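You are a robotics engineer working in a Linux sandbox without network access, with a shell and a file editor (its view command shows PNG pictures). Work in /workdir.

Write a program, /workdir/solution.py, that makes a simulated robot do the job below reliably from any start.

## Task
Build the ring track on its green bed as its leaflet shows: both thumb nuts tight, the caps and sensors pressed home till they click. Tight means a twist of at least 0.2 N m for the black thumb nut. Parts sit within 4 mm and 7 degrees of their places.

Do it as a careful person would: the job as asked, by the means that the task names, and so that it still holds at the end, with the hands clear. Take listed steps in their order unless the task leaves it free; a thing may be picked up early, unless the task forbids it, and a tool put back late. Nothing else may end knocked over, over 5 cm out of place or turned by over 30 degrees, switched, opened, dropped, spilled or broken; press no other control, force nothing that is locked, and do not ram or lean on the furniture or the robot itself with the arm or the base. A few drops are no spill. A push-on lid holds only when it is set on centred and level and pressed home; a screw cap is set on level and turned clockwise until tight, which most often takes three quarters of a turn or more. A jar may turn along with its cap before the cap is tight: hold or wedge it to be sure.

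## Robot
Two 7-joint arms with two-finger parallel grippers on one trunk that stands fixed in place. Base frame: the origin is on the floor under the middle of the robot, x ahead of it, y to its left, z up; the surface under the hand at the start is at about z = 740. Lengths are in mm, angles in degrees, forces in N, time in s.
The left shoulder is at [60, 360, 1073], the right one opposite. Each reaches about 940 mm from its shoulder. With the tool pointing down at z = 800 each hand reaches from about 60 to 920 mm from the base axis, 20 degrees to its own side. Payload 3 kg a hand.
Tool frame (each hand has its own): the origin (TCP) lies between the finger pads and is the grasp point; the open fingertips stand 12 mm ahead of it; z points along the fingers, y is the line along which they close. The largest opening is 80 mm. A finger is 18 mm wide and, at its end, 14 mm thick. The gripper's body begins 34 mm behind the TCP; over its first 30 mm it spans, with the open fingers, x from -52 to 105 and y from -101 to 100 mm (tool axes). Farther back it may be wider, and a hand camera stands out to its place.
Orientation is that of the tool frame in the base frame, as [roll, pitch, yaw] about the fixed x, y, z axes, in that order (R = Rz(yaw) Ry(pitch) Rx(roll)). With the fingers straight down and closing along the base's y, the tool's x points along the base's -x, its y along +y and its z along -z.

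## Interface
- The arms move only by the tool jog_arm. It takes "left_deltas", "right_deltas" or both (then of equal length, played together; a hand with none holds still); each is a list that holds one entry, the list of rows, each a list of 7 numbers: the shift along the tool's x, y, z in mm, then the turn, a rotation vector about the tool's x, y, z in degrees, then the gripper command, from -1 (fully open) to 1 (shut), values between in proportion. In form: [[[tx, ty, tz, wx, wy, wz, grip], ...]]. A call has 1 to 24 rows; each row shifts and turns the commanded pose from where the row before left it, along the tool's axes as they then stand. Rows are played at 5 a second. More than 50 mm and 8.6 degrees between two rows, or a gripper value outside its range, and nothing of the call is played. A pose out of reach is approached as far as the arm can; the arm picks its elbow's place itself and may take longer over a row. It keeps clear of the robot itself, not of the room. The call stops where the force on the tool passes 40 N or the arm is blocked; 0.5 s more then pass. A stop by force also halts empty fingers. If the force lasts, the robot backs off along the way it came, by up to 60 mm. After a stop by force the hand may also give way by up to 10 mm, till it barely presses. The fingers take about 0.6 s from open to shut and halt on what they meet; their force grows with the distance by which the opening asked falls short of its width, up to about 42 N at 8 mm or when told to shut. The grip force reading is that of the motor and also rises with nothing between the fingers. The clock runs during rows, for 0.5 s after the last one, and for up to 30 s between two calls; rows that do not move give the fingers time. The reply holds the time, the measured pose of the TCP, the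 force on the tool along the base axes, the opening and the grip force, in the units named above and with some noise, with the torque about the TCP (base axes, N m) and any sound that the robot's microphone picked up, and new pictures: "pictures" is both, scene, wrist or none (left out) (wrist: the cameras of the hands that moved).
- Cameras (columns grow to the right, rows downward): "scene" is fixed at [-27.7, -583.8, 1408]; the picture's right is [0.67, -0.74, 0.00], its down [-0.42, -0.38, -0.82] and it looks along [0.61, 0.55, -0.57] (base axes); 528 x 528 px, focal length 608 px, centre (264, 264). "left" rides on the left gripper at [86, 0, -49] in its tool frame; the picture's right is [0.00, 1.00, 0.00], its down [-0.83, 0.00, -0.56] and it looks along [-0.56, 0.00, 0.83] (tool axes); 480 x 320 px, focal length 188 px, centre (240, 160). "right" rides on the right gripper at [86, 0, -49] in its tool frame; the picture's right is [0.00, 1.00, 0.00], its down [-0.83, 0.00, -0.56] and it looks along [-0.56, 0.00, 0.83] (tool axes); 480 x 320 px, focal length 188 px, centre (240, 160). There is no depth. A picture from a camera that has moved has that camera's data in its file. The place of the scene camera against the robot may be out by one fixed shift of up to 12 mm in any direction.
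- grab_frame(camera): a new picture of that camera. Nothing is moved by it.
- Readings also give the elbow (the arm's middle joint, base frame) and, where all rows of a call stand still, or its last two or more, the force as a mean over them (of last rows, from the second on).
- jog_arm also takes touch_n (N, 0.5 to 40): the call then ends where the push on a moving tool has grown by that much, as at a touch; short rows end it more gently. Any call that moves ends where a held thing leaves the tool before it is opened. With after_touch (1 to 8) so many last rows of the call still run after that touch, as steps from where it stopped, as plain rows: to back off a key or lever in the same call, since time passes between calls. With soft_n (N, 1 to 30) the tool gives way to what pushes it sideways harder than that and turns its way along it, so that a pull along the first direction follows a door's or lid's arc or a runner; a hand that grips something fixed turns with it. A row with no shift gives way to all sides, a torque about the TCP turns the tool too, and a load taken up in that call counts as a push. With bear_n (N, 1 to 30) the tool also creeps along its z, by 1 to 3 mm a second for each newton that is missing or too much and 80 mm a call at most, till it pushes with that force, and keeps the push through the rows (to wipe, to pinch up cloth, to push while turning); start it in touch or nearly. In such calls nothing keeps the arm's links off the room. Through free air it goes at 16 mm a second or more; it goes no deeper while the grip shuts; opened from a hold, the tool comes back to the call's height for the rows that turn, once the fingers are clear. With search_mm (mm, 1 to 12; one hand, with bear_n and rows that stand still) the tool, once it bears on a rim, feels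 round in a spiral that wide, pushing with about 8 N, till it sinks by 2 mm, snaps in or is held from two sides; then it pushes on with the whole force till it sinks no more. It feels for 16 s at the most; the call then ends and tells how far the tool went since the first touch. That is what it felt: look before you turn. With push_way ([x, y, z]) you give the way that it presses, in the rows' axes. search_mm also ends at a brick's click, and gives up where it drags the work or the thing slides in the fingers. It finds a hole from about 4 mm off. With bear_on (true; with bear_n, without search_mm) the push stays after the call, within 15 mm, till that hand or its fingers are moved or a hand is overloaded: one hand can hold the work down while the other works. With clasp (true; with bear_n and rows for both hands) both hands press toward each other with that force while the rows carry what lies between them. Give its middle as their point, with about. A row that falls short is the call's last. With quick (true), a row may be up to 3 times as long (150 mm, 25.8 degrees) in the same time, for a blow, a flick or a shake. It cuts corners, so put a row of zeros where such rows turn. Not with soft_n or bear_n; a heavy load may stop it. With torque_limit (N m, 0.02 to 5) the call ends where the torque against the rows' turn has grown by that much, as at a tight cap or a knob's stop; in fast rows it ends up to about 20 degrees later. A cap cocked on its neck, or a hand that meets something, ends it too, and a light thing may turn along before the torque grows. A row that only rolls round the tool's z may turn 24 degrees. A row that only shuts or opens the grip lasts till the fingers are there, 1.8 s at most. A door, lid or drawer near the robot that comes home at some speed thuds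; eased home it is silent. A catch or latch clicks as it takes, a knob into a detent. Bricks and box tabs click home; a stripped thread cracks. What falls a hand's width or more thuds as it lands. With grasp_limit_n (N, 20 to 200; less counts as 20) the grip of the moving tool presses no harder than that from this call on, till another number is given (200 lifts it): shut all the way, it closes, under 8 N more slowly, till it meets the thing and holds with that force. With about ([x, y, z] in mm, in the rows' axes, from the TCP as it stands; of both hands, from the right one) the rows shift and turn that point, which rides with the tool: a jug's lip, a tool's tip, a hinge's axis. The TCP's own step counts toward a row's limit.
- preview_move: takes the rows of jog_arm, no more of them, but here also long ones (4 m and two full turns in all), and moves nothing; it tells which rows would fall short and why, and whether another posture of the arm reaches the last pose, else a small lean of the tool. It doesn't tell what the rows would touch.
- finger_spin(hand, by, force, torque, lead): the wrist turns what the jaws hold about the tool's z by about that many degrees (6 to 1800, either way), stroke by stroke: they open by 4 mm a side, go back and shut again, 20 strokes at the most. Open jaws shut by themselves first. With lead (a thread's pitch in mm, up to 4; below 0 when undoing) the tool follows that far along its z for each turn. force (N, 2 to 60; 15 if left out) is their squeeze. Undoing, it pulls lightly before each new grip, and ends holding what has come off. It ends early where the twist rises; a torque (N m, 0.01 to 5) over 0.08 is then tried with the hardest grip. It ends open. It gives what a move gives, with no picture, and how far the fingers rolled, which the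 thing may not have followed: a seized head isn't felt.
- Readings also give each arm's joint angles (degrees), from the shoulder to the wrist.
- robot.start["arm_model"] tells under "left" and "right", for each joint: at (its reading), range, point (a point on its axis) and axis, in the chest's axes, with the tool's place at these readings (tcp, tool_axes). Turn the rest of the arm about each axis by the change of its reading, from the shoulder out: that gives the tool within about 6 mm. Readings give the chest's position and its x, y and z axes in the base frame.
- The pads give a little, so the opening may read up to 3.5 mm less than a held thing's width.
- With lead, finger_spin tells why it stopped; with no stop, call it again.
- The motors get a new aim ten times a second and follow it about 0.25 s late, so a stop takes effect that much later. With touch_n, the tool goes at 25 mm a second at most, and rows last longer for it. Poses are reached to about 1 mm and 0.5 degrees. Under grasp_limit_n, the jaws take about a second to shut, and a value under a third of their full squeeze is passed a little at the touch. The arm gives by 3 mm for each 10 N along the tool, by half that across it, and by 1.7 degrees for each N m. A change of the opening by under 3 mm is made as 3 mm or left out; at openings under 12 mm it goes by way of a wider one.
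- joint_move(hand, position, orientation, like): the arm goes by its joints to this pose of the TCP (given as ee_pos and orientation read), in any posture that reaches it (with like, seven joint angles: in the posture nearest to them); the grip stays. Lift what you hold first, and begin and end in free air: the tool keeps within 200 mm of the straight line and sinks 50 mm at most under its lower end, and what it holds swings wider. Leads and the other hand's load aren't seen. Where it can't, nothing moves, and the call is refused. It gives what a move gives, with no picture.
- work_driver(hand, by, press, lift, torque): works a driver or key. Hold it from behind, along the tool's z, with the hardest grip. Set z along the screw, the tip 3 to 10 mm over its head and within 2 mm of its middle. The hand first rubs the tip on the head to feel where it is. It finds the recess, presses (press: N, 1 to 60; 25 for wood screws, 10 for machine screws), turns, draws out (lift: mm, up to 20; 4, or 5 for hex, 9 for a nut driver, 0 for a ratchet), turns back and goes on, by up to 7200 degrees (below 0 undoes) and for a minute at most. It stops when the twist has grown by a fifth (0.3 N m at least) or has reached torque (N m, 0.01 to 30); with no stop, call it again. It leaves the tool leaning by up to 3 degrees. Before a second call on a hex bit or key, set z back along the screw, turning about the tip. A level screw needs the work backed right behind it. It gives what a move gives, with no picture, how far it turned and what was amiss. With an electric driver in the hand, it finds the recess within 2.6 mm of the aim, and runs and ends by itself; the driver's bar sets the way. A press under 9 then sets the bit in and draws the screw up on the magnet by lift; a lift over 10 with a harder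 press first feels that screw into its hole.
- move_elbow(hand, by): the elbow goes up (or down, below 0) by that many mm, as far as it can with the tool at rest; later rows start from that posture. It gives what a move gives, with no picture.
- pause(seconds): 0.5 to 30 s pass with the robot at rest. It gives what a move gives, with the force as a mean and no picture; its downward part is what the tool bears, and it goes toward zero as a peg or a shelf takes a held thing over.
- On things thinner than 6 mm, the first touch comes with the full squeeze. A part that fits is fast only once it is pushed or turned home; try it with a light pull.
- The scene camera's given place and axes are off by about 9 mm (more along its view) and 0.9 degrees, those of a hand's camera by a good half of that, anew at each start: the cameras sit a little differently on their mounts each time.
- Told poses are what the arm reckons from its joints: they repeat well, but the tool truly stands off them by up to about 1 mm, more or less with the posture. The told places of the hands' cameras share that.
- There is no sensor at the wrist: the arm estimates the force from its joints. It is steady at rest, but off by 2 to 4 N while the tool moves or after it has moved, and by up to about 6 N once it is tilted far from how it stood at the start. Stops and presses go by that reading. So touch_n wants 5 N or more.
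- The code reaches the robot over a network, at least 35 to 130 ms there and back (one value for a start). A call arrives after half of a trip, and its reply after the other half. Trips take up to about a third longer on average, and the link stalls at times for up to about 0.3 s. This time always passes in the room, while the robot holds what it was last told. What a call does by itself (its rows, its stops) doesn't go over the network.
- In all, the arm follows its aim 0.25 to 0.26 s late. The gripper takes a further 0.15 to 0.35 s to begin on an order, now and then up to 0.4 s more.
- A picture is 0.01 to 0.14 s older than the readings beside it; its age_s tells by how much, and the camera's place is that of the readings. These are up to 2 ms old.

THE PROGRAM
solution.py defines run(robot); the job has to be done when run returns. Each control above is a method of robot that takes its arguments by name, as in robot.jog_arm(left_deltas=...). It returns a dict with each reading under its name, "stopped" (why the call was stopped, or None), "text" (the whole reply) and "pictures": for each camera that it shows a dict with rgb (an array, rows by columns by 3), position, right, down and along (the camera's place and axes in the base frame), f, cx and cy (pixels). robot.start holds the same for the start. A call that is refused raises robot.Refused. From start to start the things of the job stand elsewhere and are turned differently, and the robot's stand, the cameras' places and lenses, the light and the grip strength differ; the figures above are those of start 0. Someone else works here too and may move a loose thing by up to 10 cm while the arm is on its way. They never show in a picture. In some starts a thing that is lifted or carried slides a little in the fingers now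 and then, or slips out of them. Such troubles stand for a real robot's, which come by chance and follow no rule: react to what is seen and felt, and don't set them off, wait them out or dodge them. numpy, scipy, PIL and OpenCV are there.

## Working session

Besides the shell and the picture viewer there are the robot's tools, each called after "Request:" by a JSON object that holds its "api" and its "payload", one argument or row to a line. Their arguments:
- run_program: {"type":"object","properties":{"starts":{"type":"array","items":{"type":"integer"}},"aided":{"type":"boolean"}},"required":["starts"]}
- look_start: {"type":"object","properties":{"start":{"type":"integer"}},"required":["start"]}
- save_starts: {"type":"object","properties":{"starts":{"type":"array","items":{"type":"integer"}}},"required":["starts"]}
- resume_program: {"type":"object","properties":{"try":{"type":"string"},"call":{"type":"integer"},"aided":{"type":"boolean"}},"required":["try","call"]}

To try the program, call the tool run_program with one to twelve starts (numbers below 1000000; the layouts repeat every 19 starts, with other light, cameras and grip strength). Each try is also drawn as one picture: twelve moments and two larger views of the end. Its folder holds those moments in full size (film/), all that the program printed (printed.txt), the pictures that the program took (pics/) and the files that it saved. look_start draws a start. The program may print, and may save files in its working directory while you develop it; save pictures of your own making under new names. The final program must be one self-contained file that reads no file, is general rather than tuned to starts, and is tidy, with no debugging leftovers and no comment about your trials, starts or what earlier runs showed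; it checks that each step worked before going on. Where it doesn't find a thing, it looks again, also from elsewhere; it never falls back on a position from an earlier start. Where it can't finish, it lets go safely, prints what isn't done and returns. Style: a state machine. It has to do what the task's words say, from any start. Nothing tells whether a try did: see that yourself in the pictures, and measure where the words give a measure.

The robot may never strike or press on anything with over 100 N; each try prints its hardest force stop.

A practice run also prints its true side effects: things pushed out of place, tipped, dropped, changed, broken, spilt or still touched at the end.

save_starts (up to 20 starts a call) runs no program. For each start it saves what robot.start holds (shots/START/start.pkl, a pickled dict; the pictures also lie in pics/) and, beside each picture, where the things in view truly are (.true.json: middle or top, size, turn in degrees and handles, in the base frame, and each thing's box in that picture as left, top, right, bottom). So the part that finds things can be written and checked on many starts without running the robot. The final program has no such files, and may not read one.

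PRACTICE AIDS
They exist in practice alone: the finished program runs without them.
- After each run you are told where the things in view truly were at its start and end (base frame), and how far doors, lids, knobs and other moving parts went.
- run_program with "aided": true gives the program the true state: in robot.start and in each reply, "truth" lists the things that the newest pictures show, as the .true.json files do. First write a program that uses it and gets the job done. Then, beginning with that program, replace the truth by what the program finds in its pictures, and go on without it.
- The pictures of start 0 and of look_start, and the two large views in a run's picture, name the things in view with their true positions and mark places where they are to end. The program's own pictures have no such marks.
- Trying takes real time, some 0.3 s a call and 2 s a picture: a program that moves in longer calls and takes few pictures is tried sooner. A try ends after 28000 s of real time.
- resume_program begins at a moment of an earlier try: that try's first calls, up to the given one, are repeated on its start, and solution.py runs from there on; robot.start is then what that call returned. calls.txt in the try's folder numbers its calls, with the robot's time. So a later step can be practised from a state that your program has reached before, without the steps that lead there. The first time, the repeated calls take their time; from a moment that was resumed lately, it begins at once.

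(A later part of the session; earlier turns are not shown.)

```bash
            raise Stuck(f"no room to press the {step.name}")
        tool = arm.bed @ best[1] @ grip
        arm.open(0)
        self.travel(arm, shift(z=25) @ tool)
        arm.feel([tool], 3, touch_n=6)
        for force in SNAP_FORCES:
            if not arm.clicked:
                arm.bear(force, -UP, 8)
        arm.move(shift(z=30) @ arm.aim, step=15)
        arm.open(50)
        return State.CHECK

    def tighten(self):
        arm = self.arm
        self.attempt(f"tighten the {self.step.name}", 8)
        if "torque asked for" not in arm.spin(by=1800, force=20, torque=NUT_TORQUE, lead=1.25):
            return State.TIGHTEN
        self.let_go()
        return State.CHECK

    def check(self):
        """See that the part sits at its place, with the hand clear."""
        arm, step, thing = self.arm, self.step, self.plan.thing
        views = [arm.look()]
        arm.opening = 60
        arm.move(shift(z=25) @ arm.aim)
        views.append(arm.look())
        goal = arm.bed @ self.plan.goal
        sure, pose = Finder(views, self.world.things(thing)).refine(views, step.kind, goal, (2, 2, 3, 1, 1, 1))
        thing.pose = self.world.bed @ step.place
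        if not arm.clicked and (sure < 0.35 or np.greater(gap(pose, goal), (3.5, 6)).any()):
            return self.lose(thing)
        if step.kind.name in ("cap", "sensor") and not arm.clicked:
            return State.PRESS
        print(f"The {step.name} is in place.")
        self.world.loose.remove(thing)
        self.world.fast.append(thing)
        step.done = True
        for each in self.arms:
            each.clicked, each.out_of_reach = False, []
        return State.CHOOSE

    # --- trouble, and the end ---

    def recover(self):
        arm = self.arm
        self.attempt("get past a stop")
        if not self.world:
            return State.FIND_BED
        if not self.world.named("rack"):
            return State.SURVEY
        if arm.opening == 0:
            arm.open(0)
            if not arm.holding:
                self.plan.thing.pose = arm.pose @ inv(self.plan.grip)
                self.lose(self.plan.thing)
                arm.open(20)
        arm.move(shift(z=20) @ arm.aim, step=10)
        return State.CARRY if arm.holding else State.SEARCH if self.lost_at else State.CHOOSE

    def finish(self):
        try:
            if self.arm.holding:
                self.arm.feel([shift(z=-200) @ self.arm.aim], 4, touch_n=6)
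                self.let_go()
            if self.world:
                self.look_at([(0, -170)])
        except (Blocked, self.robot.Refused) as trouble:
            print(f"finish: {trouble}")
        undone = [step.name for step in self.steps if not step.done]
        print("Not done: " + ", ".join(undone) if undone else "The ring track is built.")
        return State.END


def run(robot):
    Builder(robot).run()
EOF
sed -i 's/^import copy/import collections\nimport copy/' src/a_geometry.py
sed -i 's/^IN_SLOT = \(.*\)/IN_SLOT = \1\nIN_PLACE = (0.6, 0.6, 0.1, 0.05, 0.05, 0.2)/' src/d_finder.py
sed -i 's/SNAP_FORCES = (16, 25, 33)/SNAP_FORCES = (15, 23, 30)/' src/z_machine.py
cat >> dev/hook.py <<'EOF'
if 'Builder' in globals():
    import builtins as _b
    def print(*a,**k):
        if 'file' in k: return _b.print(*a,**k)
        log('PRINT',*a)
        if 'is in place' not in a[0]: _b.print(*[str(x)[:110] for x in a])
    def _wrap(cls,name,after):
        f=getattr(cls,name)
        def g(self,*a,**k):
            t=_time.process_time(); r=f(self,*a,**k); after(self,r,_time.process_time()-t,*a); return r
        setattr(cls,name,g)
    _REC=[]
    def _rec(views,kind,pose):
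        _REC.extend((v.name,kind.name,pose) for v in views); _pk.dump(_REC,open('rec.pkl','wb'))
    def _dump(b):
        w=b.world; L=lambda ts:[(t.kind.name,t.pose) for t in ts]
        _pk.dump(dict(bed=w.bed,beds=[a.bed for a in b.arms],cams=[(a.camera.mount,a.camera.table_tone) for a in b.arms],aims=[a.aim for a in b.arms],parked=[a.parked for a in b.arms],arm=b.arms.index(b.arm),fast=L(w.fast),loose=L(w.loose),clutter=[(np.ptp(t.kind.shape.corners,axis=0),t.pose) for t in w.clutter],done=[s.done for s in b.steps],lost=b.lost_at),open(f'state{_CALLS[0]}.pkl','wb'))
    def _state(n):
        f=getattr(Builder,n)
        def g(self):
            log('STATE',n,self.step and self.step.name,'call',_CALLS[0])
            if n in('choose','search'): _dump(self)
            t=_time.process_time(); r=f(self); t=_time.process_time()-t
            w=self.world; uv=lambda t:carry(inv(w.bed),t.middle).round()
            if n=='choose' and self.step: p=self.plan; log('plan',p.thing.kind.name,uv(p.thing),'final' if self.final_move else f'ASIDE to {p.goal[:2,3]}',p.arm.side,f'cost {p.cost:.1f} leans {norm(lean_of(p.pick)):.0f} {norm(lean_of(p.place())):.0f}',p.grip[:3,3],'' if r is State.APPROACH else 'UNREACHABLE',f'{t:.0f}s')
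            if n in('survey','search'): log('found',*[f'{t.kind.name}{uv(t)}' for t in w.loose[-(15 if n=='survey' else 1):]],'missing',self.missing,'clutter',*[uv(t)[:2] for t in w.clutter if uv(t)[0]<390],f'{t:.0f}s')
            return r
        setattr(Builder,n,g)
    for _s in State:
        if _s.value: _state(_s.value)
    _wrap(Finder,'in_hand',lambda s,r,t,k,h:(log(f'inhand {r[0]:.2f}',six(r[1]@inv(h)),f'{t:.1f}s'),_rec(s.views,k,s.views[0].tool@r[1])))
    _wrap(Finder,'follow',lambda s,r,t,k,p,*a:(log(f'follow {k.name} {r[0]:.2f}',six(inv(p)@r[1])),_rec(s.views[-1:],k,r[1])))
    _wrap(Finder,'refine',lambda s,r,t,v,k,p,sp=None,*a:sp not in(None,ON_LEVEL,IN_SLOT) and (log(f'{"base" if sp==IN_PLACE else "refine"} {k.name} {r[0]:.2f}',six(inv(p)@r[1])),_rec(v[:1],k,r[1])))
    def _aim(s,r,t,v): log('seat',r[:3,3],'shift',r[:3,3]-s.plan.place()[:3,3])
    _wrap(Builder,'aim_at_base',_aim)
EOF
python build.py dev/hook.py
```

```text
1854 lines
```

Request:
{"api": "run_program", "payload": {
  "starts": [97,100],
  "aided": true
}}

```text
start 97: the program ran to its end; ended at 1081 s after 453 calls; force stops 0; side effects: none; picture: runs/015_start97/film.png
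truly, at the start (base frame, mm): leaf spring middle [424.0, -36.0, 780.0], turned -90.0 degrees; leaf spring middle [472.0, -40.0, 780.0], turned -90.0 degrees; magnet coil middle [591.0, 55.0, 760.0], turned 154.0 degrees; balance weight middle [468.0, -103.0, 749.0], turned -162.0 degrees; balance weight middle [351.0, -117.0, 749.0], turned -76.0 degrees; track carrier middle [588.0, 296.0, 768.0], turned -61.0 degrees; ring chute middle [370.0, 118.0, 750.0], turned -123.0 degrees; cover rail middle [414.0, 350.0, 744.0], turned -157.0 degrees; end stop middle [573.0, -127.0, 747.0], turned -47.0 degrees; weight cap middle [552.0, -210.0, 746.0], turned -27.0 degrees; weight cap middle [417.0, -118.0, 746.0], turned 87.0 degrees; black thumb nut middle [701.0, -196.0, 749.0], turned 11.0 degrees; black thumb nut middle [429.0, -182.0, 749.0], turned -172.0 degrees; ring sensor middle [301.0, -168.0, 748.0], turned 49.0 degrees; ring sensor middle [375.0, -216.0, 748.0], turned 27.0 degrees; ring track leaflet middle [756.0, 140.0, 873.0], turned -90.0 degrees
truly, at the end (base frame, mm): leaf spring middle [494.0, 87.0, 797.0], turned -90.0 degrees; leaf spring middle [494.0, 193.0, 797.0], turned -90.0 degrees; magnet coil middle [494.0, 140.0, 780.0], turned -90.0 degrees; balance weight middle [494.0, 46.0, 769.0], turned -145.0 degrees; balance weight middle [494.0, 234.0, 769.0], turned -32.0 degrees; track carrier middle [495.0, 132.0, 843.0], turned -90.0 degrees; ring chute middle [495.0, 130.0, 854.0], turned -90.0 degrees; cover rail middle [495.0, 139.0, 858.0], turned -90.0 degrees; end stop middle [495.0, 33.0, 860.0], turned -90.0 degrees; weight cap middle [494.0, 46.0, 786.0], turned -71.0 degrees; weight cap middle [494.0, 234.0, 786.0],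 turned 73.0 degrees; black thumb nut middle [505.0, 96.0, 871.0], turned 44.0 degrees; black thumb nut middle [505.0, 168.0, 871.0], turned -123.0 degrees; ring sensor middle [487.0, 60.0, 871.0], turned 146.0 degrees; ring sensor middle [486.0, 217.0, 871.0], turned 104.0 degrees; thrust washer middle [359.0, -414.0, 744.0], turned -90.0 degrees
The ring track is built.

start 100: the program ran to its end; ended at 281 s after 136 calls; force stops 0; side effects: none; picture: runs/015_start100/film.png
truly, at the start (base frame, mm): leaf spring middle [524.0, -36.0, 780.0], turned -90.0 degrees; leaf spring middle [572.0, -40.0, 780.0], turned -90.0 degrees; magnet coil middle [645.0, -85.0, 760.0], turned -20.0 degrees; balance weight middle [578.0, -188.0, 749.0], turned 89.0 degrees; balance weight middle [714.0, 144.0, 749.0], turned -24.0 degrees; track carrier middle [496.0, 112.0, 768.0], turned -111.0 degrees; ring chute middle [567.0, 329.0, 750.0], turned 23.0 degrees; cover rail middle [579.0, 455.0, 744.0], turned -177.0 degrees; end stop middle [548.0, -103.0, 747.0], turned -150.0 degrees; weight cap middle [459.0, -108.0, 746.0], turned -109.0 degrees; weight cap middle [736.0, -178.0, 746.0], turned 7.0 degrees; black thumb nut middle [682.0, 57.0, 749.0], turned -75.0 degrees; black thumb nut middle [632.0, -187.0, 749.0], turned 138.0 degrees; ring sensor middle [717.0, -9.0, 748.0], turned 135.0 degrees; ring sensor middle [714.0, -61.0, 748.0], turned 17.0 degrees; ring track leaflet middle [856.0, 140.0, 873.0], turned -90.0 degrees
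truly, at the end (base frame, mm): leaf spring middle [524.0, -36.0, 780.0], turned -90.0 degrees; leaf spring middle [509.0, 217.0, 742.0], turned 147.0 degrees; magnet coil middle [594.0, 140.0, 780.0], turned -90.0 degrees; balance weight middle [578.0, -188.0, 749.0], turned 89.0 degrees; balance weight middle [714.0, 144.0, 749.0], turned -24.0 degrees; track carrier middle [496.0, 112.0, 768.0], turned -111.0 degrees; ring chute middle [567.0, 329.0, 750.0], turned 23.0 degrees; cover rail middle [579.0, 455.0, 744.0], turned -177.0 degrees; end stop middle [548.0, -103.0, 747.0], turned -150.0 degrees; weight cap middle [459.0, -108.0, 746.0], turned -109.0 degrees; weight cap middle [736.0, -178.0, 746.0], turned 7.0 degrees; black thumb nut middle [682.0, 57.0, 749.0], turned -75.0 degrees; black thumb nut middle [632.0, -187.0, 749.0], turned 138.0 degrees; ring sensor middle [412.0, 189.0, 748.0], turned -180.0 degrees; ring sensor middle [714.0, -61.0, 748.0], turned 17.0 degrees; thrust washer middle [459.0, -414.0, 744.0], turned -90.0 degrees
Giving up: no place to lay the spring down
Not done: left spring, right spring, left weight, right weight, left cap, right cap, carrier, chute, rail, lef
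```

```bash
cd /workdir && wc -l src/*.py dev/*.py && ./lg start100 STATE
```

```text
   192 src/a_geometry.py
   144 src/b_models.py
   297 src/c_vision.py
   189 src/d_finder.py
   153 src/e_arm.py
   173 src/f_plan.py
    41 src/g_steps.py
   107 src/h_world.py
   488 src/z_machine.py
    38 dev/ba.py
    55 dev/base.py
    77 dev/exp1.py
     9 dev/exp2.py
   111 dev/fitcore.py
    69 dev/hook.py
     7 dev/m1.py
    40 dev/off.py
    15 dev/t2.py
    14 dev/t_cal.py
    37 dev/t_col.py
    17 dev/t_find.py
     5 dev/t_hand.py
    15 dev/t_pick.py
    26 dev/t_plan.py
  2319 total
/workdir/runs/015_start100
STATE find_bed coil call 0
STATE calibrate coil call 4
STATE survey coil call 28
follow spring 0.71 [-1.5 -0.7  0.1  0.1 -1.8 -0.2]
follow spring 0.71 [-0.4 -0.9  0.1  0.1  1.6  0.3]
found spring[175. -71.  40.] spring[179. -23.  40.] rail[-314.  -14.    5.] chute[-188.  -26.   10.] carrier[ 28. -99.  27.] coil[227.  49.  20.] stop[242. -47.   7.] weight[ -3. 120.   9.] nut[85. 88.  9.] nut[328.  36.   9.] weight[327. -18.   9.] cap[ 247. -135.    6.] sensor[203. 118.   8.] sensor[151. 124.   8.] cap[320. 139.   6.] missing [] clutter [ 362. -204.] [361.   3.] 6s
STATE choose coil call 50
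plan sensor [151. 124.   8.] ASIDE to [ -33.5 -180. ] left cost 5.8 leans 20 5 [-7.9  2.1 16.5]  25s
STATE approach coil call 52
follow sensor 0.74 [-0.  -2.3  0.3 -6.6  0.   0. ]
follow sensor 0.73 [ 0.   1.  -0.   0.9  0.   0. ]
STATE grasp coil call 57
STATE carry coil call 60
inhand 0.83 [-0.3  0.3 -0.4 -0.  -0.1 -0. ] 0.2s
STATE set_down coil call 62
inhand 0.86 [ 0.   0.1  0.2  0.  -0.1 -0. ] 0.2s
   #64 jog l t145 [411.1 190.2 755.9] F [ 0.2  0.5 -2.1] w 31.9 touch_n=6 stopped in row 13 (left hand): TOUCH
STATE choose coil call 66
plan coil [227.  49.  20.] final left cost 4.1 leans 0 0 [ 0.  0. 37.]  2s
STATE approach coil call 68
follow coil 0.78 [-0.6  1.4 -0.  -0.   0.   0.8]
follow coil 0.77 [ 0.2 -0.  -0.1 -0.   0.   0. ]
STATE grasp coil call 73
STATE carry coil call 76
inhand 0.70 [-0.3  0.   0.   0.1 -0.  -0. ] 0.4s
STATE insert coil call 78
inhand 0.64 [ 0.9  0.1 -0.6  0.   0.1  0. ] 0.4s
inhand 0.65 [-0.5  0.   0.3  0.1 -0.3 -0. ] 0.4s
base bed 0.70 [ 0.2  0.3  0.  -0.  -0.   0. ]
seat [593.8 141.4 796.7] shift [ 0.3 -0.2  0. ]
   #82 jog l t176 [593.9 141.2 816.2] F [-1.3  1.1 -0.2] w 37.6 touch_n=6
   #83 jog l t180 [594.  141.4 796.6] F [-1.  -1.8 -1.2] w 37.6 touch_n=6 stopped in row 13 (left hand): TOUCH
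inhand 0.64 [-0.   0.2  0.1 -0.   0.1 -0. ] 0.3s
STATE check coil call 86
refine coil 0.65 [ 0.2  0.9  0.5  0.1 -0.4 -0. ]
PRINT The coil is in place.
STATE choose left spring call 89
plan spring [179. -23.  40.] final left cost 0.4 leans 2 12 [ 0.  0. 59.]  0s
STATE approach left spring call 91
follow spring 0.56 [ 0.2  1.3 -0.   0.2  0.2 -0.3]
follow spring 0.68 [-0.6 -0.2  0.   0.   1.6  0.7]
STATE grasp left spring call 96
STATE carry left spring call 99
inhand 0.62 [ 0.6  0.2  0.  -0.1  1.7 -0. ] 0.2s
STATE insert left spring call 101
inhand 0.66 [ 0.2 -0.   0.1 -0.   0.3  0.1] 0.2s
inhand 0.68 [-0.  -0.   0.  -0.2 -0.   0.1] 0.2s
base bed 0.65 [ 0.2  0.   0.  -0.  -0.  -0. ]
seat [594.1 188.7 821.6] shift [ 0.1 -0.2  0. ]
   #105 jog l t210 [594.3 184.1 843.4] F [-0.8  0.7 -0.3] w 3.2 touch_n=6 stopped in row 9 (left hand): TOUCH
   #106 jog l t213 [593.1 185.6 835.9] F [-3.   1.4  2.2] w 3.2 bear_n=8
   #107 jog l t232 [592.8 188.4 822.1] F [8.9 6.1 7.2] w 3.2 bear_n=10 search_mm=3 the left tool went since the first touch: [-0.6, -0.2, -0.2]
inhand 0.50 [  3.9   0.7   2.9  -0.9 -24.3   0.1] 0.2s
STATE carry left spring call 109
inhand 0.60 [ 0.1 -0.5 10.   0.5  7.3  0.1] 0.2s
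STATE insert left spring call 111
inhand 0.64 [-0.1 -0.  -0.1  0.2  0.4  0. ] 0.1s
inhand 0.64 [-0.1  0.  -0.1  0.   0.2 -0. ] 0.1s
base bed 0.62 [ 0.2  0.4  0.   0.  -0.   0. ]
seat [601.7 186.5 832.1] shift [ 0.4 -0.2  0. ]
   #115 jog l t244 [602.1 184.6 841.5] F [-0.4  0.1 -0.6] w 3.2 touch_n=6 stopped in row 15 (left hand): TOUCH
   #116 jog l t246 [602.5 184.5 841.3] F [-1.6 -0.3  7.9] w 3.2 bear_n=8
   #117 jog l t250 [603.5 187.  836.2] F [-0.2  0.4  0.6] w 3.2 bear_n=10 search_mm=3 the left tool went since the first touch: [1.1, 2.3, -4.9] stopped in row 6 (left hand): it sank and bears again, or is held from two sides
inhand 0.59 [-0.3  0.1 -0.1 -0.2 -0.4 -0.1] 0.1s
STATE carry left spring call 119
inhand 0.61 [ 0.2 -0.1  0.1  0.2  0.7  0.1] 0.1s
STATE insert left spring call 121
inhand 0.65 [-0.2  0.  -0.1  0.   0.3  0. ] 0.1s
inhand 0.65 [-0.1 -0.  -0.  -0.   0.2 -0. ] 0.1s
base bed 0.63 [ 0.2  0.2  0.  -0.  -0.  -0. ]
seat [601.1 186.6 832. ] shift [ 0.2 -0.2  0. ]
   #125 jog l t262 [602.2 184.6 841.3] F [-0.4 -0.3 -0.9] w 3.2 touch_n=6 stopped in row 15 (left hand): TOUCH
   #126 jog l t264 [602.6 184.2 841.1] F [ 0.5 -0.6  7.3] w 3.2 bear_n=8
   #127 jog l t268 [604.  186.2 836.1] F [ 1.  -0.4  1. ] w 3.2 bear_n=10 search_mm=3 the left tool went since the first touch: [1.5, 2.0, -5.1] stopped in row 6 (left hand): it sank and bears again, or is held from two sides
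inhand 0.60 [-0.3  0.2 -0.2 -0.4 -0.5 -0.2] 0.2s
STATE carry left spring call 129
inhand 0.63 [ 0.2 -0.2  0.1  0.3  0.9  0.1] 0.1s
STATE insert left spring call 131
PRINT Giving up: no place to lay the spring down
STATE finish left spring call 131
   #132 jog l t276 [601.2 177.8 845.9] F [-0.2  0.2 -0.2] w 3.2 touch_n=6 stopped in row 10 (left hand): TOUCH
PRINT Not done: left spring, right spring, left weight, right weight, left cap, right cap, carrier, chute, rail, left nut, right nut, stop, left sensor, right sensor
```

```bash
cd /workdir && cat src/z_machine.py
```

```text
# ----------------------------------------------------------------------------------------------
# The state machine
# ----------------------------------------------------------------------------------------------

NUT_TORQUE = 0.35
NUT_THREAD = 6.4
SNAP_FORCES = (15, 23, 30)
MOST_TRIES = 14
SURVEY_POINTS = [(-70, 80), (-220, 50), (-220, -170), (-70, -170), (80, -170), (230, -170),
                 (380, -170), (380, 60), (230, 60), (80, 80)]


class State(enum.Enum):
    """Each value names the Builder's method that does the state's work and returns the next."""
    FIND_BED = "find_bed"
    CALIBRATE = "calibrate"
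    SURVEY = "survey"
    CHOOSE = "choose"
    SEARCH = "search"
    APPROACH = "approach"
    GRASP = "grasp"
    CARRY = "carry"
    SET_DOWN = "set_down"
    INSERT = "insert"
    PRESS = "press"
    TIGHTEN = "tighten"
    CHECK = "check"
    RECOVER = "recover"
    FINISH = "finish"
    END = None


class Stuck(Exception):
    """The job can't be brought any farther."""


class Builder:
    def __init__(self, robot):
        self.robot = robot
        self.arms = [Arm(robot, "left"), Arm(robot, "right")]
        self.steps = leaflet_steps()
        self.world = self.plan = None
        self.final_move = False
        self.lost_at = []
        self.tries = collections.Counter()

    def run(self):
        state = State.FIND_BED
        while state is not State.END:
            try:
                state = getattr(self, state.value)()
            except (Blocked, self.robot.Refused) as trouble:
                print(f"{state.value}: {trouble}")
                state = State.RECOVER
            except Stuck as trouble:
                print(f"Giving up: {trouble}")
                state = State.FINISH

    # --- helpers ---

    @property
    def step(self):
        return next((step for step in self.steps if not step.done), None)

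    @property
    def needed(self):
        return collections.Counter(step.kind.name for step in self.steps if not step.done)

    @property
    def missing(self):
        return [name for name, count in self.needed.items() if len(self.world.stock(KINDS[name])) < count]

    def attempt(self, what, most=MOST_TRIES):
        """Count a try at something within the present step; returns how many went before."""
        self.tries[self.step, what] += 1
        if self.tries[self.step, what] > most:
            raise Stuck(f"too many tries to {what}")
        return self.tries[self.step, what] - 1

    def use(self, arm):
        for other in self.arms:
            if other is not arm and not other.parked:
                self.park(other)
        self.arm = arm
        return arm

    def park(self, arm):
        home = shift(300, 430 * arm.outward, 1030) @ DOWN
        if self.world:
            self.travel(arm, home)
        else:
            arm.move(home)
        arm.parked = True

    def travel(self, arm, goal):
        load = [self.plan.thing] if arm.holding else []
        solids = self.plan.loaded_hand if load else hand_solids(round(max(arm.width, arm.opening)))
        corners = self.world.obstacles(*load).route(arm, arm.aim, goal, solids)
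        if not corners:
            arm.out_of_reach.append(goal)
            raise Blocked(f"the {arm.side} arm has no clear way")
        arm.move(*corners)

    def look_at(self, points, yaw=0):
        """Pictures from above these points of the table (in the bed's frame)."""
        views, obstacles = [], self.world.obstacles()
        for x, y in points:
            options = []
            for inward, back, arm in itertools.product((0, 60, 120), (0, 60, 120), self.arms):
                spot = carry(self.world.bed, (x - inward * np.sign(x), y - back, 180))
                tool = shift(*spot) @ turn(z=yaw) @ shift(x=30) @ DOWN
                options.append(((inward + back) / 20 + arm.parked + arm.strain(tool), (arm, tool)))
            best = cheapest(options, lambda option: 20 * obstacles.crowding(option[1], OPEN), 40)
            if best:
                arm, tool = best[1]
                self.use(arm).opening = OPEN
                self.travel(arm, tool)
                views.append(arm.look())
        return views

    def lose(self, *things):
        """These things aren't where they were thought to be."""
        self.lost_at += [carry(inv(self.world.bed), thing.middle)[:2] for thing in things]
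        self.world.loose = [thing for thing in self.world.loose if thing not in things]
        return State.SEARCH

    def let_go(self):
        """Open a little and draw back the way the hand came."""
        arm = self.arm
        if arm.opening == 0:
            arm.open(arm.width + 9)
        arm.move(shift(*40 * arm.bed[:3, :3] @ self.plan.way) @ arm.aim, step=15)

    def measure_grip(self):
        """Look at how the part sits in the fingers now. Returns the picture and how sure that is."""
        view = self.arm.look()
        if not self.arm.holding:
            raise Blocked(f"the {self.plan.thing.kind.name} slipped out")
        sure, held = Finder([view], []).in_hand(self.plan.thing.kind, inv(self.plan.grip))
        self.plan.grip = inv(held)
        return view, sure

    # --- getting to know the bench ---

    def find_bed(self):
        shift_x = (0, 120, -60)[self.attempt("find the bed", 3)]
        views = []
        for arm in self.arms:
            arm.move(shift(300 + shift_x, 200 * arm.outward, 1080) @ DOWN)
            views.append(arm.look())
            learn_table_tone(views[-1:], shift(z=TABLE_Z), (450, -250), (750, 250))
        bed = find_bed(views)
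        for arm in self.arms:
            arm.bed = bed
        return State.FIND_BED if bed is None else State.CALIBRATE

    def calibrate(self):
        for arm in reversed(self.arms):
            side, views = self.use(arm).outward, []
            for x, y, z, yaw, lean in ((0, -20, 200, 0, 0), (0, -55, 125, 0, -22),
                                       (20 * side, 0, 130, 60 * side, 0), (0, 10, 140, 0, 20),
                                       (0, 0, 130, -80 * side, 0)):
                arm.move(shift(*carry(arm.bed, (x, y, z))) @ turn(z=yaw) @ DOWN @ turn(y=lean))
                views.append(arm.look())
            arm.move(views[0].tool)
            learn_table_tone(views, arm.bed, (-200, -150), (200, 130))
            mount, bed, share = calibrate(views, arm.bed)
            if share < 0.45:
                return State.FIND_BED
            arm.camera.mount, arm.bed = mount, bed
        self.world = World(self.arm.bed)
        return State.SURVEY

    def survey(self):
        views = self.look_at(SURVEY_POINTS, (0, 20, -20, 0)[self.attempt("survey the bench", 4)])
        if not self.world.find_fixtures(views):
            return State.SURVEY
        self.world.find_parts(views, self.needed, tumbled=False)
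        self.world.find_clutter(views)
        return State.SEARCH if self.missing else State.CHOOSE

    def search(self):
        """Look round where things were lost, or else over the whole bench, each time turned anew."""
        if self.lost_at:
            self.attempt("find a part again")
            x, y = self.lost_at[-1]
            views = self.look_at([(x - 60, y - 50), (x + 60, y - 50), (x, y + 40)])
            self.lost_at.pop()
        else:
            yaw = (0, 50, -50)[self.attempt(f"find the {self.missing[0]}", 3)]
            views = self.look_at(SURVEY_POINTS, yaw)
        self.lose(*self.world.forget_moved(views))
        self.world.find_parts(views, self.needed, tumbled=True)
        self.world.find_clutter(views)
        if not self.missing:
            self.lost_at = []
        return State.SEARCH if self.lost_at else State.CHOOSE

    # --- deciding what to move ---

    def choose(self):
        step, world = self.step, self.world
        if step is None:
            return State.FINISH
        if not world.stock(step.kind):
            return State.SEARCH
        self.attempt(f"plan for the {step.name}", 60)
        self.plan, self.final_move = self.plan_to_make_room(), False
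        if not self.plan:
            plans = [self.plan_to_place(thing, step) for thing in world.stock(step.kind)]
            self.plan = min(filter(None, plans), key=lambda plan: plan.cost, default=None)
            self.final_move = self.plan is not None
        self.plan = self.plan or self.plan_to_free(step)
        if not self.plan:
            raise Stuck(f"no way to take the {step.name}")
        self.use(self.plan.arm)
        return State.APPROACH if self.within_reach(self.plan) else State.CHOOSE

    def built_before(self, step):
        """The parts that will have been added by the time of a step."""
        return [Thing(other.kind, self.world.bed @ other.place)
                for other in self.steps[:self.steps.index(step)] if not other.done]

    def plan_to_place(self, thing, step, instead_of=None, limit=40.0):
        obstacles = self.world.obstacles(thing, instead_of, more=self.built_before(step))
        return best_plan(thing, step.goals, step.way, self.arms, obstacles, limit)

    def plan_to_shift(self, thing, step):
        """A plan to lay a thing on a free spot so that it can go to its place from there."""
        kind, world = thing.kind, self.world
        obstacles = world.obstacles(thing)
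        for spot in world.free_spots(thing):
            best, limit = None, 40.0
            for rest in world.rests(thing, spot, kind.ways_up[0]):
                onward = self.plan_to_place(Thing(kind, world.bed @ rest), step, thing, limit)
                plan = onward and best_plan(thing, [rest @ twin for twin in kind.twins], UP,
                                            self.arms, obstacles, limit - onward.cost)
                if plan:
                    best, limit = plan, plan.cost + onward.cost - 1
                if len(kind.twins) > 8 and rest[2, 2] > 0.9:
                    break
            if best:
                return best
        return None

    def plan_to_make_room(self):
        """A plan to move a part that would be walled in by the time it is needed, or None."""
        if self.step.name not in ("coil", "carrier"):
            return None
        last_steps = {step.kind: step for step in self.steps if step.kind is not self.step.kind}
        for thing in self.world.loose:
            step = last_steps.get(thing.kind)
            if not step or self.tries[thing] >= 2 or abs(carry(inv(self.world.bed), thing.middle)[0]) > 230:
                continue
            later = Obstacles(self.world.fast + self.built_before(step), self.world.table)
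            if not can_take(thing, self.arms, later, 8):
                plan = self.plan_to_shift(thing, step)
                if plan:
                    return plan
        return None

    def plan_to_free(self, step):
        """A plan to lay the step's part better, or else to move a neighbour out of its way."""
        stock = self.world.stock(step.kind)
        last_steps = {other.kind: other for other in self.steps}
        for thing in sorted(self.world.loose, key=lambda thing: (
                self.tries[thing], min(norm(thing.middle - part.middle) for part in stock))):
            if min(norm(thing.middle - part.middle) for part in stock) < 200:
                plan = self.plan_to_shift(thing, step if thing in stock else last_steps[thing.kind])
                if plan:
                    return plan
        return None

    def hover_height(self):
        return self.step.travel + 20 if self.final_move else 30

    def within_reach(self, plan):
        """Ask the arm whether it can go all the way; what it can't is barred from later plans."""
        arm, above = plan.arm, shift(z=75) @ plan.pick
        there = self.world.obstacles().route(arm, arm.aim, above, hand_solids(plan.opening))
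        if not there or not arm.reaches(there + [plan.pick]):
            arm.out_of_reach.append(plan.pick)
            return False
        onward = self.world.obstacles(plan.thing).route(
            arm, shift(z=35) @ plan.pick, plan.place(self.hover_height()), plan.loaded_hand)
        if not onward or not arm.reaches(there + [plan.pick] + onward + [plan.place()]):
            arm.out_of_reach.append(plan.place())
            return False
        return True

    # --- moving a part ---

    def approach(self):
        """Come down over the part, and see that it and its neighbours are still there."""
        arm, plan, thing, views = self.arm, self.plan, self.plan.thing, []
        self.attempt("take a part", 30)
        arm.opening = plan.opening
        self.travel(arm, shift(z=75) @ plan.pick)
        spread = IN_SLOT if thing.kind.name == "spring" and thing.pose[2, 2] > 0.9 else ON_LEVEL
        for height in (75, 30):
            arm.move(shift(z=height) @ plan.pick, step=25)
            views.append(arm.look())
            finder = Finder(views, self.world.things(thing))
            sure, pose = finder.follow(thing.kind, thing.pose, spread)
            if sure < 0.35 or finder.likeness(views[-1:], thing.kind, pose) < 0.1:
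                return self.lose(thing)
            thing.pose = pose
            moved = self.world.forget_moved(views[-1:])
            if moved:
                return self.lose(*moved)
            if self.world.obstacles(thing).clearance(hand_solids(plan.opening), plan.pick) < 0:
                return State.CHOOSE
        return State.GRASP

    def grasp(self):
        arm, plan = self.arm, self.plan
        arm.feel([shift(z=20) @ plan.pick, plan.pick], 4, touch_n=10)
        if gap(arm.pose, plan.pick)[0] < 4:
            arm.open(0)
            if arm.holding and abs(arm.width - plan.width) < 4:
                self.tries[plan.thing] += 1
                arm.move(shift(z=35) @ arm.aim, step=15)
                return State.CARRY
            arm.open(plan.opening)
        arm.move(shift(z=50) @ arm.aim, step=15)
        return self.lose(plan.thing)

    def carry(self):
        """Bring the part over its goal; where it has slid, find a goal that suits the new grip."""
        arm, plan = self.arm, self.plan
        _, sure = self.measure_grip()
        obstacles = self.world.obstacles(plan.thing)
        if sure < 0.3 or obstacles.clearance(hand_solids(round(plan.width)), plan.place()) < -1:
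            return self.put_aside()
        self.travel(arm, plan.place(self.hover_height()))
        return State.INSERT if self.final_move else State.SET_DOWN

    def put_aside(self):
        """Carry the held part to a free spot, to take it anew from there."""
        arm, plan, world = self.arm, self.plan, self.world
        self.attempt("put a part aside")
        kind, obstacles = plan.thing.kind, world.obstacles(plan.thing)
        for way_up, spot in itertools.product(kind.ways_up, world.free_spots(plan.thing)):
            goals = [rest @ twin for rest in world.rests(plan.thing, spot, way_up) for twin in kind.twins]
            best = goals and best_goal(arm, plan.grip, plan.width, goals, UP, obstacles)
            if best:
                plan.goal, plan.way, self.final_move = best[1], UP, False
                self.travel(arm, plan.place(self.hover_height()))
                return State.SET_DOWN
        raise Stuck(f"no place to lay the {kind.name} down")

    def set_down(self):
        arm, plan = self.arm, self.plan
        self.measure_grip()
        arm.feel([plan.place(12), plan.place(-3)], 3, touch_n=6)
        plan.thing.pose = self.world.bed @ plan.goal
        self.let_go()
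        return State.CHOOSE

    # --- fitting a part ---

    def aim_at_base(self, view):
        """The tool's pose with the part at its place, by where the picture shows what it sits on."""
        plan, base = self.plan, self.world.named(self.step.base)
        held = Thing(plan.thing.kind, view.tool @ inv(plan.grip))
        expected = self.arm.bed @ inv(self.world.bed) @ base.pose
        finder = Finder([view], self.world.things(base, plan.thing) + [held])
        sure, pose = finder.refine([view], base.kind, expected, IN_PLACE, (3, 2, 1.5))
        trusted = sure > 0.45 and gap(pose, expected)[0] < 3
        return pose @ inv(expected) @ plan.place() if trusted else plan.place()

    def insert(self):
        """Line the part up, lower it by feel, and see that it has gone on before letting go."""
        arm, plan, step = self.arm, self.plan, self.step
        if self.attempt(f"fit the {step.name}") % 4 == 3:
            return self.put_aside()
        out = arm.bed[:3, :3] @ step.way
        self.measure_grip()
        arm.move(plan.place(step.travel + 7), step=20)
        seat = self.aim_at_base(self.measure_grip()[0])
        rest = NUT_THREAD if step.kind.name == "nut" else 0

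        def height():
            return (arm.pose[:3, 3] - seat[:3, 3]) @ out - rest

        arm.feel([shift(*(step.travel + 3) * out) @ seat, shift(*(rest - 3) * out) @ seat], 2, touch_n=6)
        if height() > 3:
            arm.bear(8, -out, min(24, 5 + int(height() / 3)))
        if height() > (1.3 if rest else 3.5):
            arm.bear(10, -out, search_mm=1.5 if rest else 3)
        if step.kind.name in ("cap", "sensor") and height() < 5:
            for force in SNAP_FORCES:
                if not arm.clicked:
                    arm.bear(force, -out, 8)
        self.measure_grip()
        miss = (inv(plan.goal) @ inv(arm.bed) @ arm.pose @ inv(plan.grip))
        if not arm.clicked and norm(carry(miss, step.kind.shape.middle) - step.kind.shape.middle) > rest + 4.5:
            arm.move(shift(*(self.hover_height() - height()) * out) @ arm.aim, step=10)
            return State.CARRY
        if rest:
            return State.TIGHTEN
        self.let_go()
        return State.CHECK

    def press(self):
        """Press a part home with the shut fingertips."""
        arm, step = self.arm, self.step
        self.attempt(f"press the {step.name} home", 3)
        grip = shift(z=step.kind.shape.corners[:, 2].max() + 12) @ DOWN
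        best = best_goal(arm, grip, 0, step.goals, UP, self.world.obstacles(self.plan.thing))
        if not best:
            raise Stuck(f"no room to press the {step.name}")
        tool = arm.bed @ best[1] @ grip
        arm.open(0)
        self.travel(arm, shift(z=25) @ tool)
        arm.feel([tool], 3, touch_n=6)
        for force in SNAP_FORCES:
            if not arm.clicked:
                arm.bear(force, -UP, 8)
        arm.move(shift(z=30) @ arm.aim, step=15)
        arm.open(50)
        return State.CHECK

    def tighten(self):
        arm = self.arm
        self.attempt(f"tighten the {self.step.name}", 8)
        if "torque asked for" not in arm.spin(by=1800, force=20, torque=NUT_TORQUE, lead=1.25):
            return State.TIGHTEN
        self.let_go()
        return State.CHECK

    def check(self):
        """See that the part sits at its place, with the hand clear."""
        arm, step, thing = self.arm, self.step, self.plan.thing
        views = [arm.look()]
        arm.opening = 60
        arm.move(shift(z=25) @ arm.aim)
        views.append(arm.look())
        goal = arm.bed @ self.plan.goal
        sure, pose = Finder(views, self.world.things(thing)).refine(views, step.kind, goal, (2, 2, 3, 1, 1, 1))
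        thing.pose = self.world.bed @ step.place
        if not arm.clicked and (sure < 0.35 or np.greater(gap(pose, goal), (3.5, 6)).any()):
            return self.lose(thing)
        if step.kind.name in ("cap", "sensor") and not arm.clicked:
            return State.PRESS
        print(f"The {step.name} is in place.")
        self.world.loose.remove(thing)
        self.world.fast.append(thing)
        step.done = True
        for each in self.arms:
            each.clicked, each.out_of_reach = False, []
        return State.CHOOSE

    # --- trouble, and the end ---

    def recover(self):
        arm = self.arm
        self.attempt("get past a stop")
        if not self.world:
            return State.FIND_BED
        if not self.world.named("rack"):
            return State.SURVEY
        if arm.opening == 0:
            arm.open(0)
            if not arm.holding:
                self.plan.thing.pose = arm.pose @ inv(self.plan.grip)
                self.lose(self.plan.thing)
                arm.open(20)
        arm.move(shift(z=20) @ arm.aim, step=10)
        return State.CARRY if arm.holding else State.SEARCH if self.lost_at else State.CHOOSE

    def finish(self):
        try:
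            if self.arm.holding:
                self.arm.feel([shift(z=-200) @ self.arm.aim], 4, touch_n=6)
                self.let_go()
            if self.world:
                self.look_at([(0, -170)])
        except (Blocked, self.robot.Refused) as trouble:
            print(f"finish: {trouble}")
        undone = [step.name for step in self.steps if not step.done]
        print("Not done: " + ", ".join(undone) if undone else "The ring track is built.")
        return State.END


def run(robot):
    Builder(robot).run()
```

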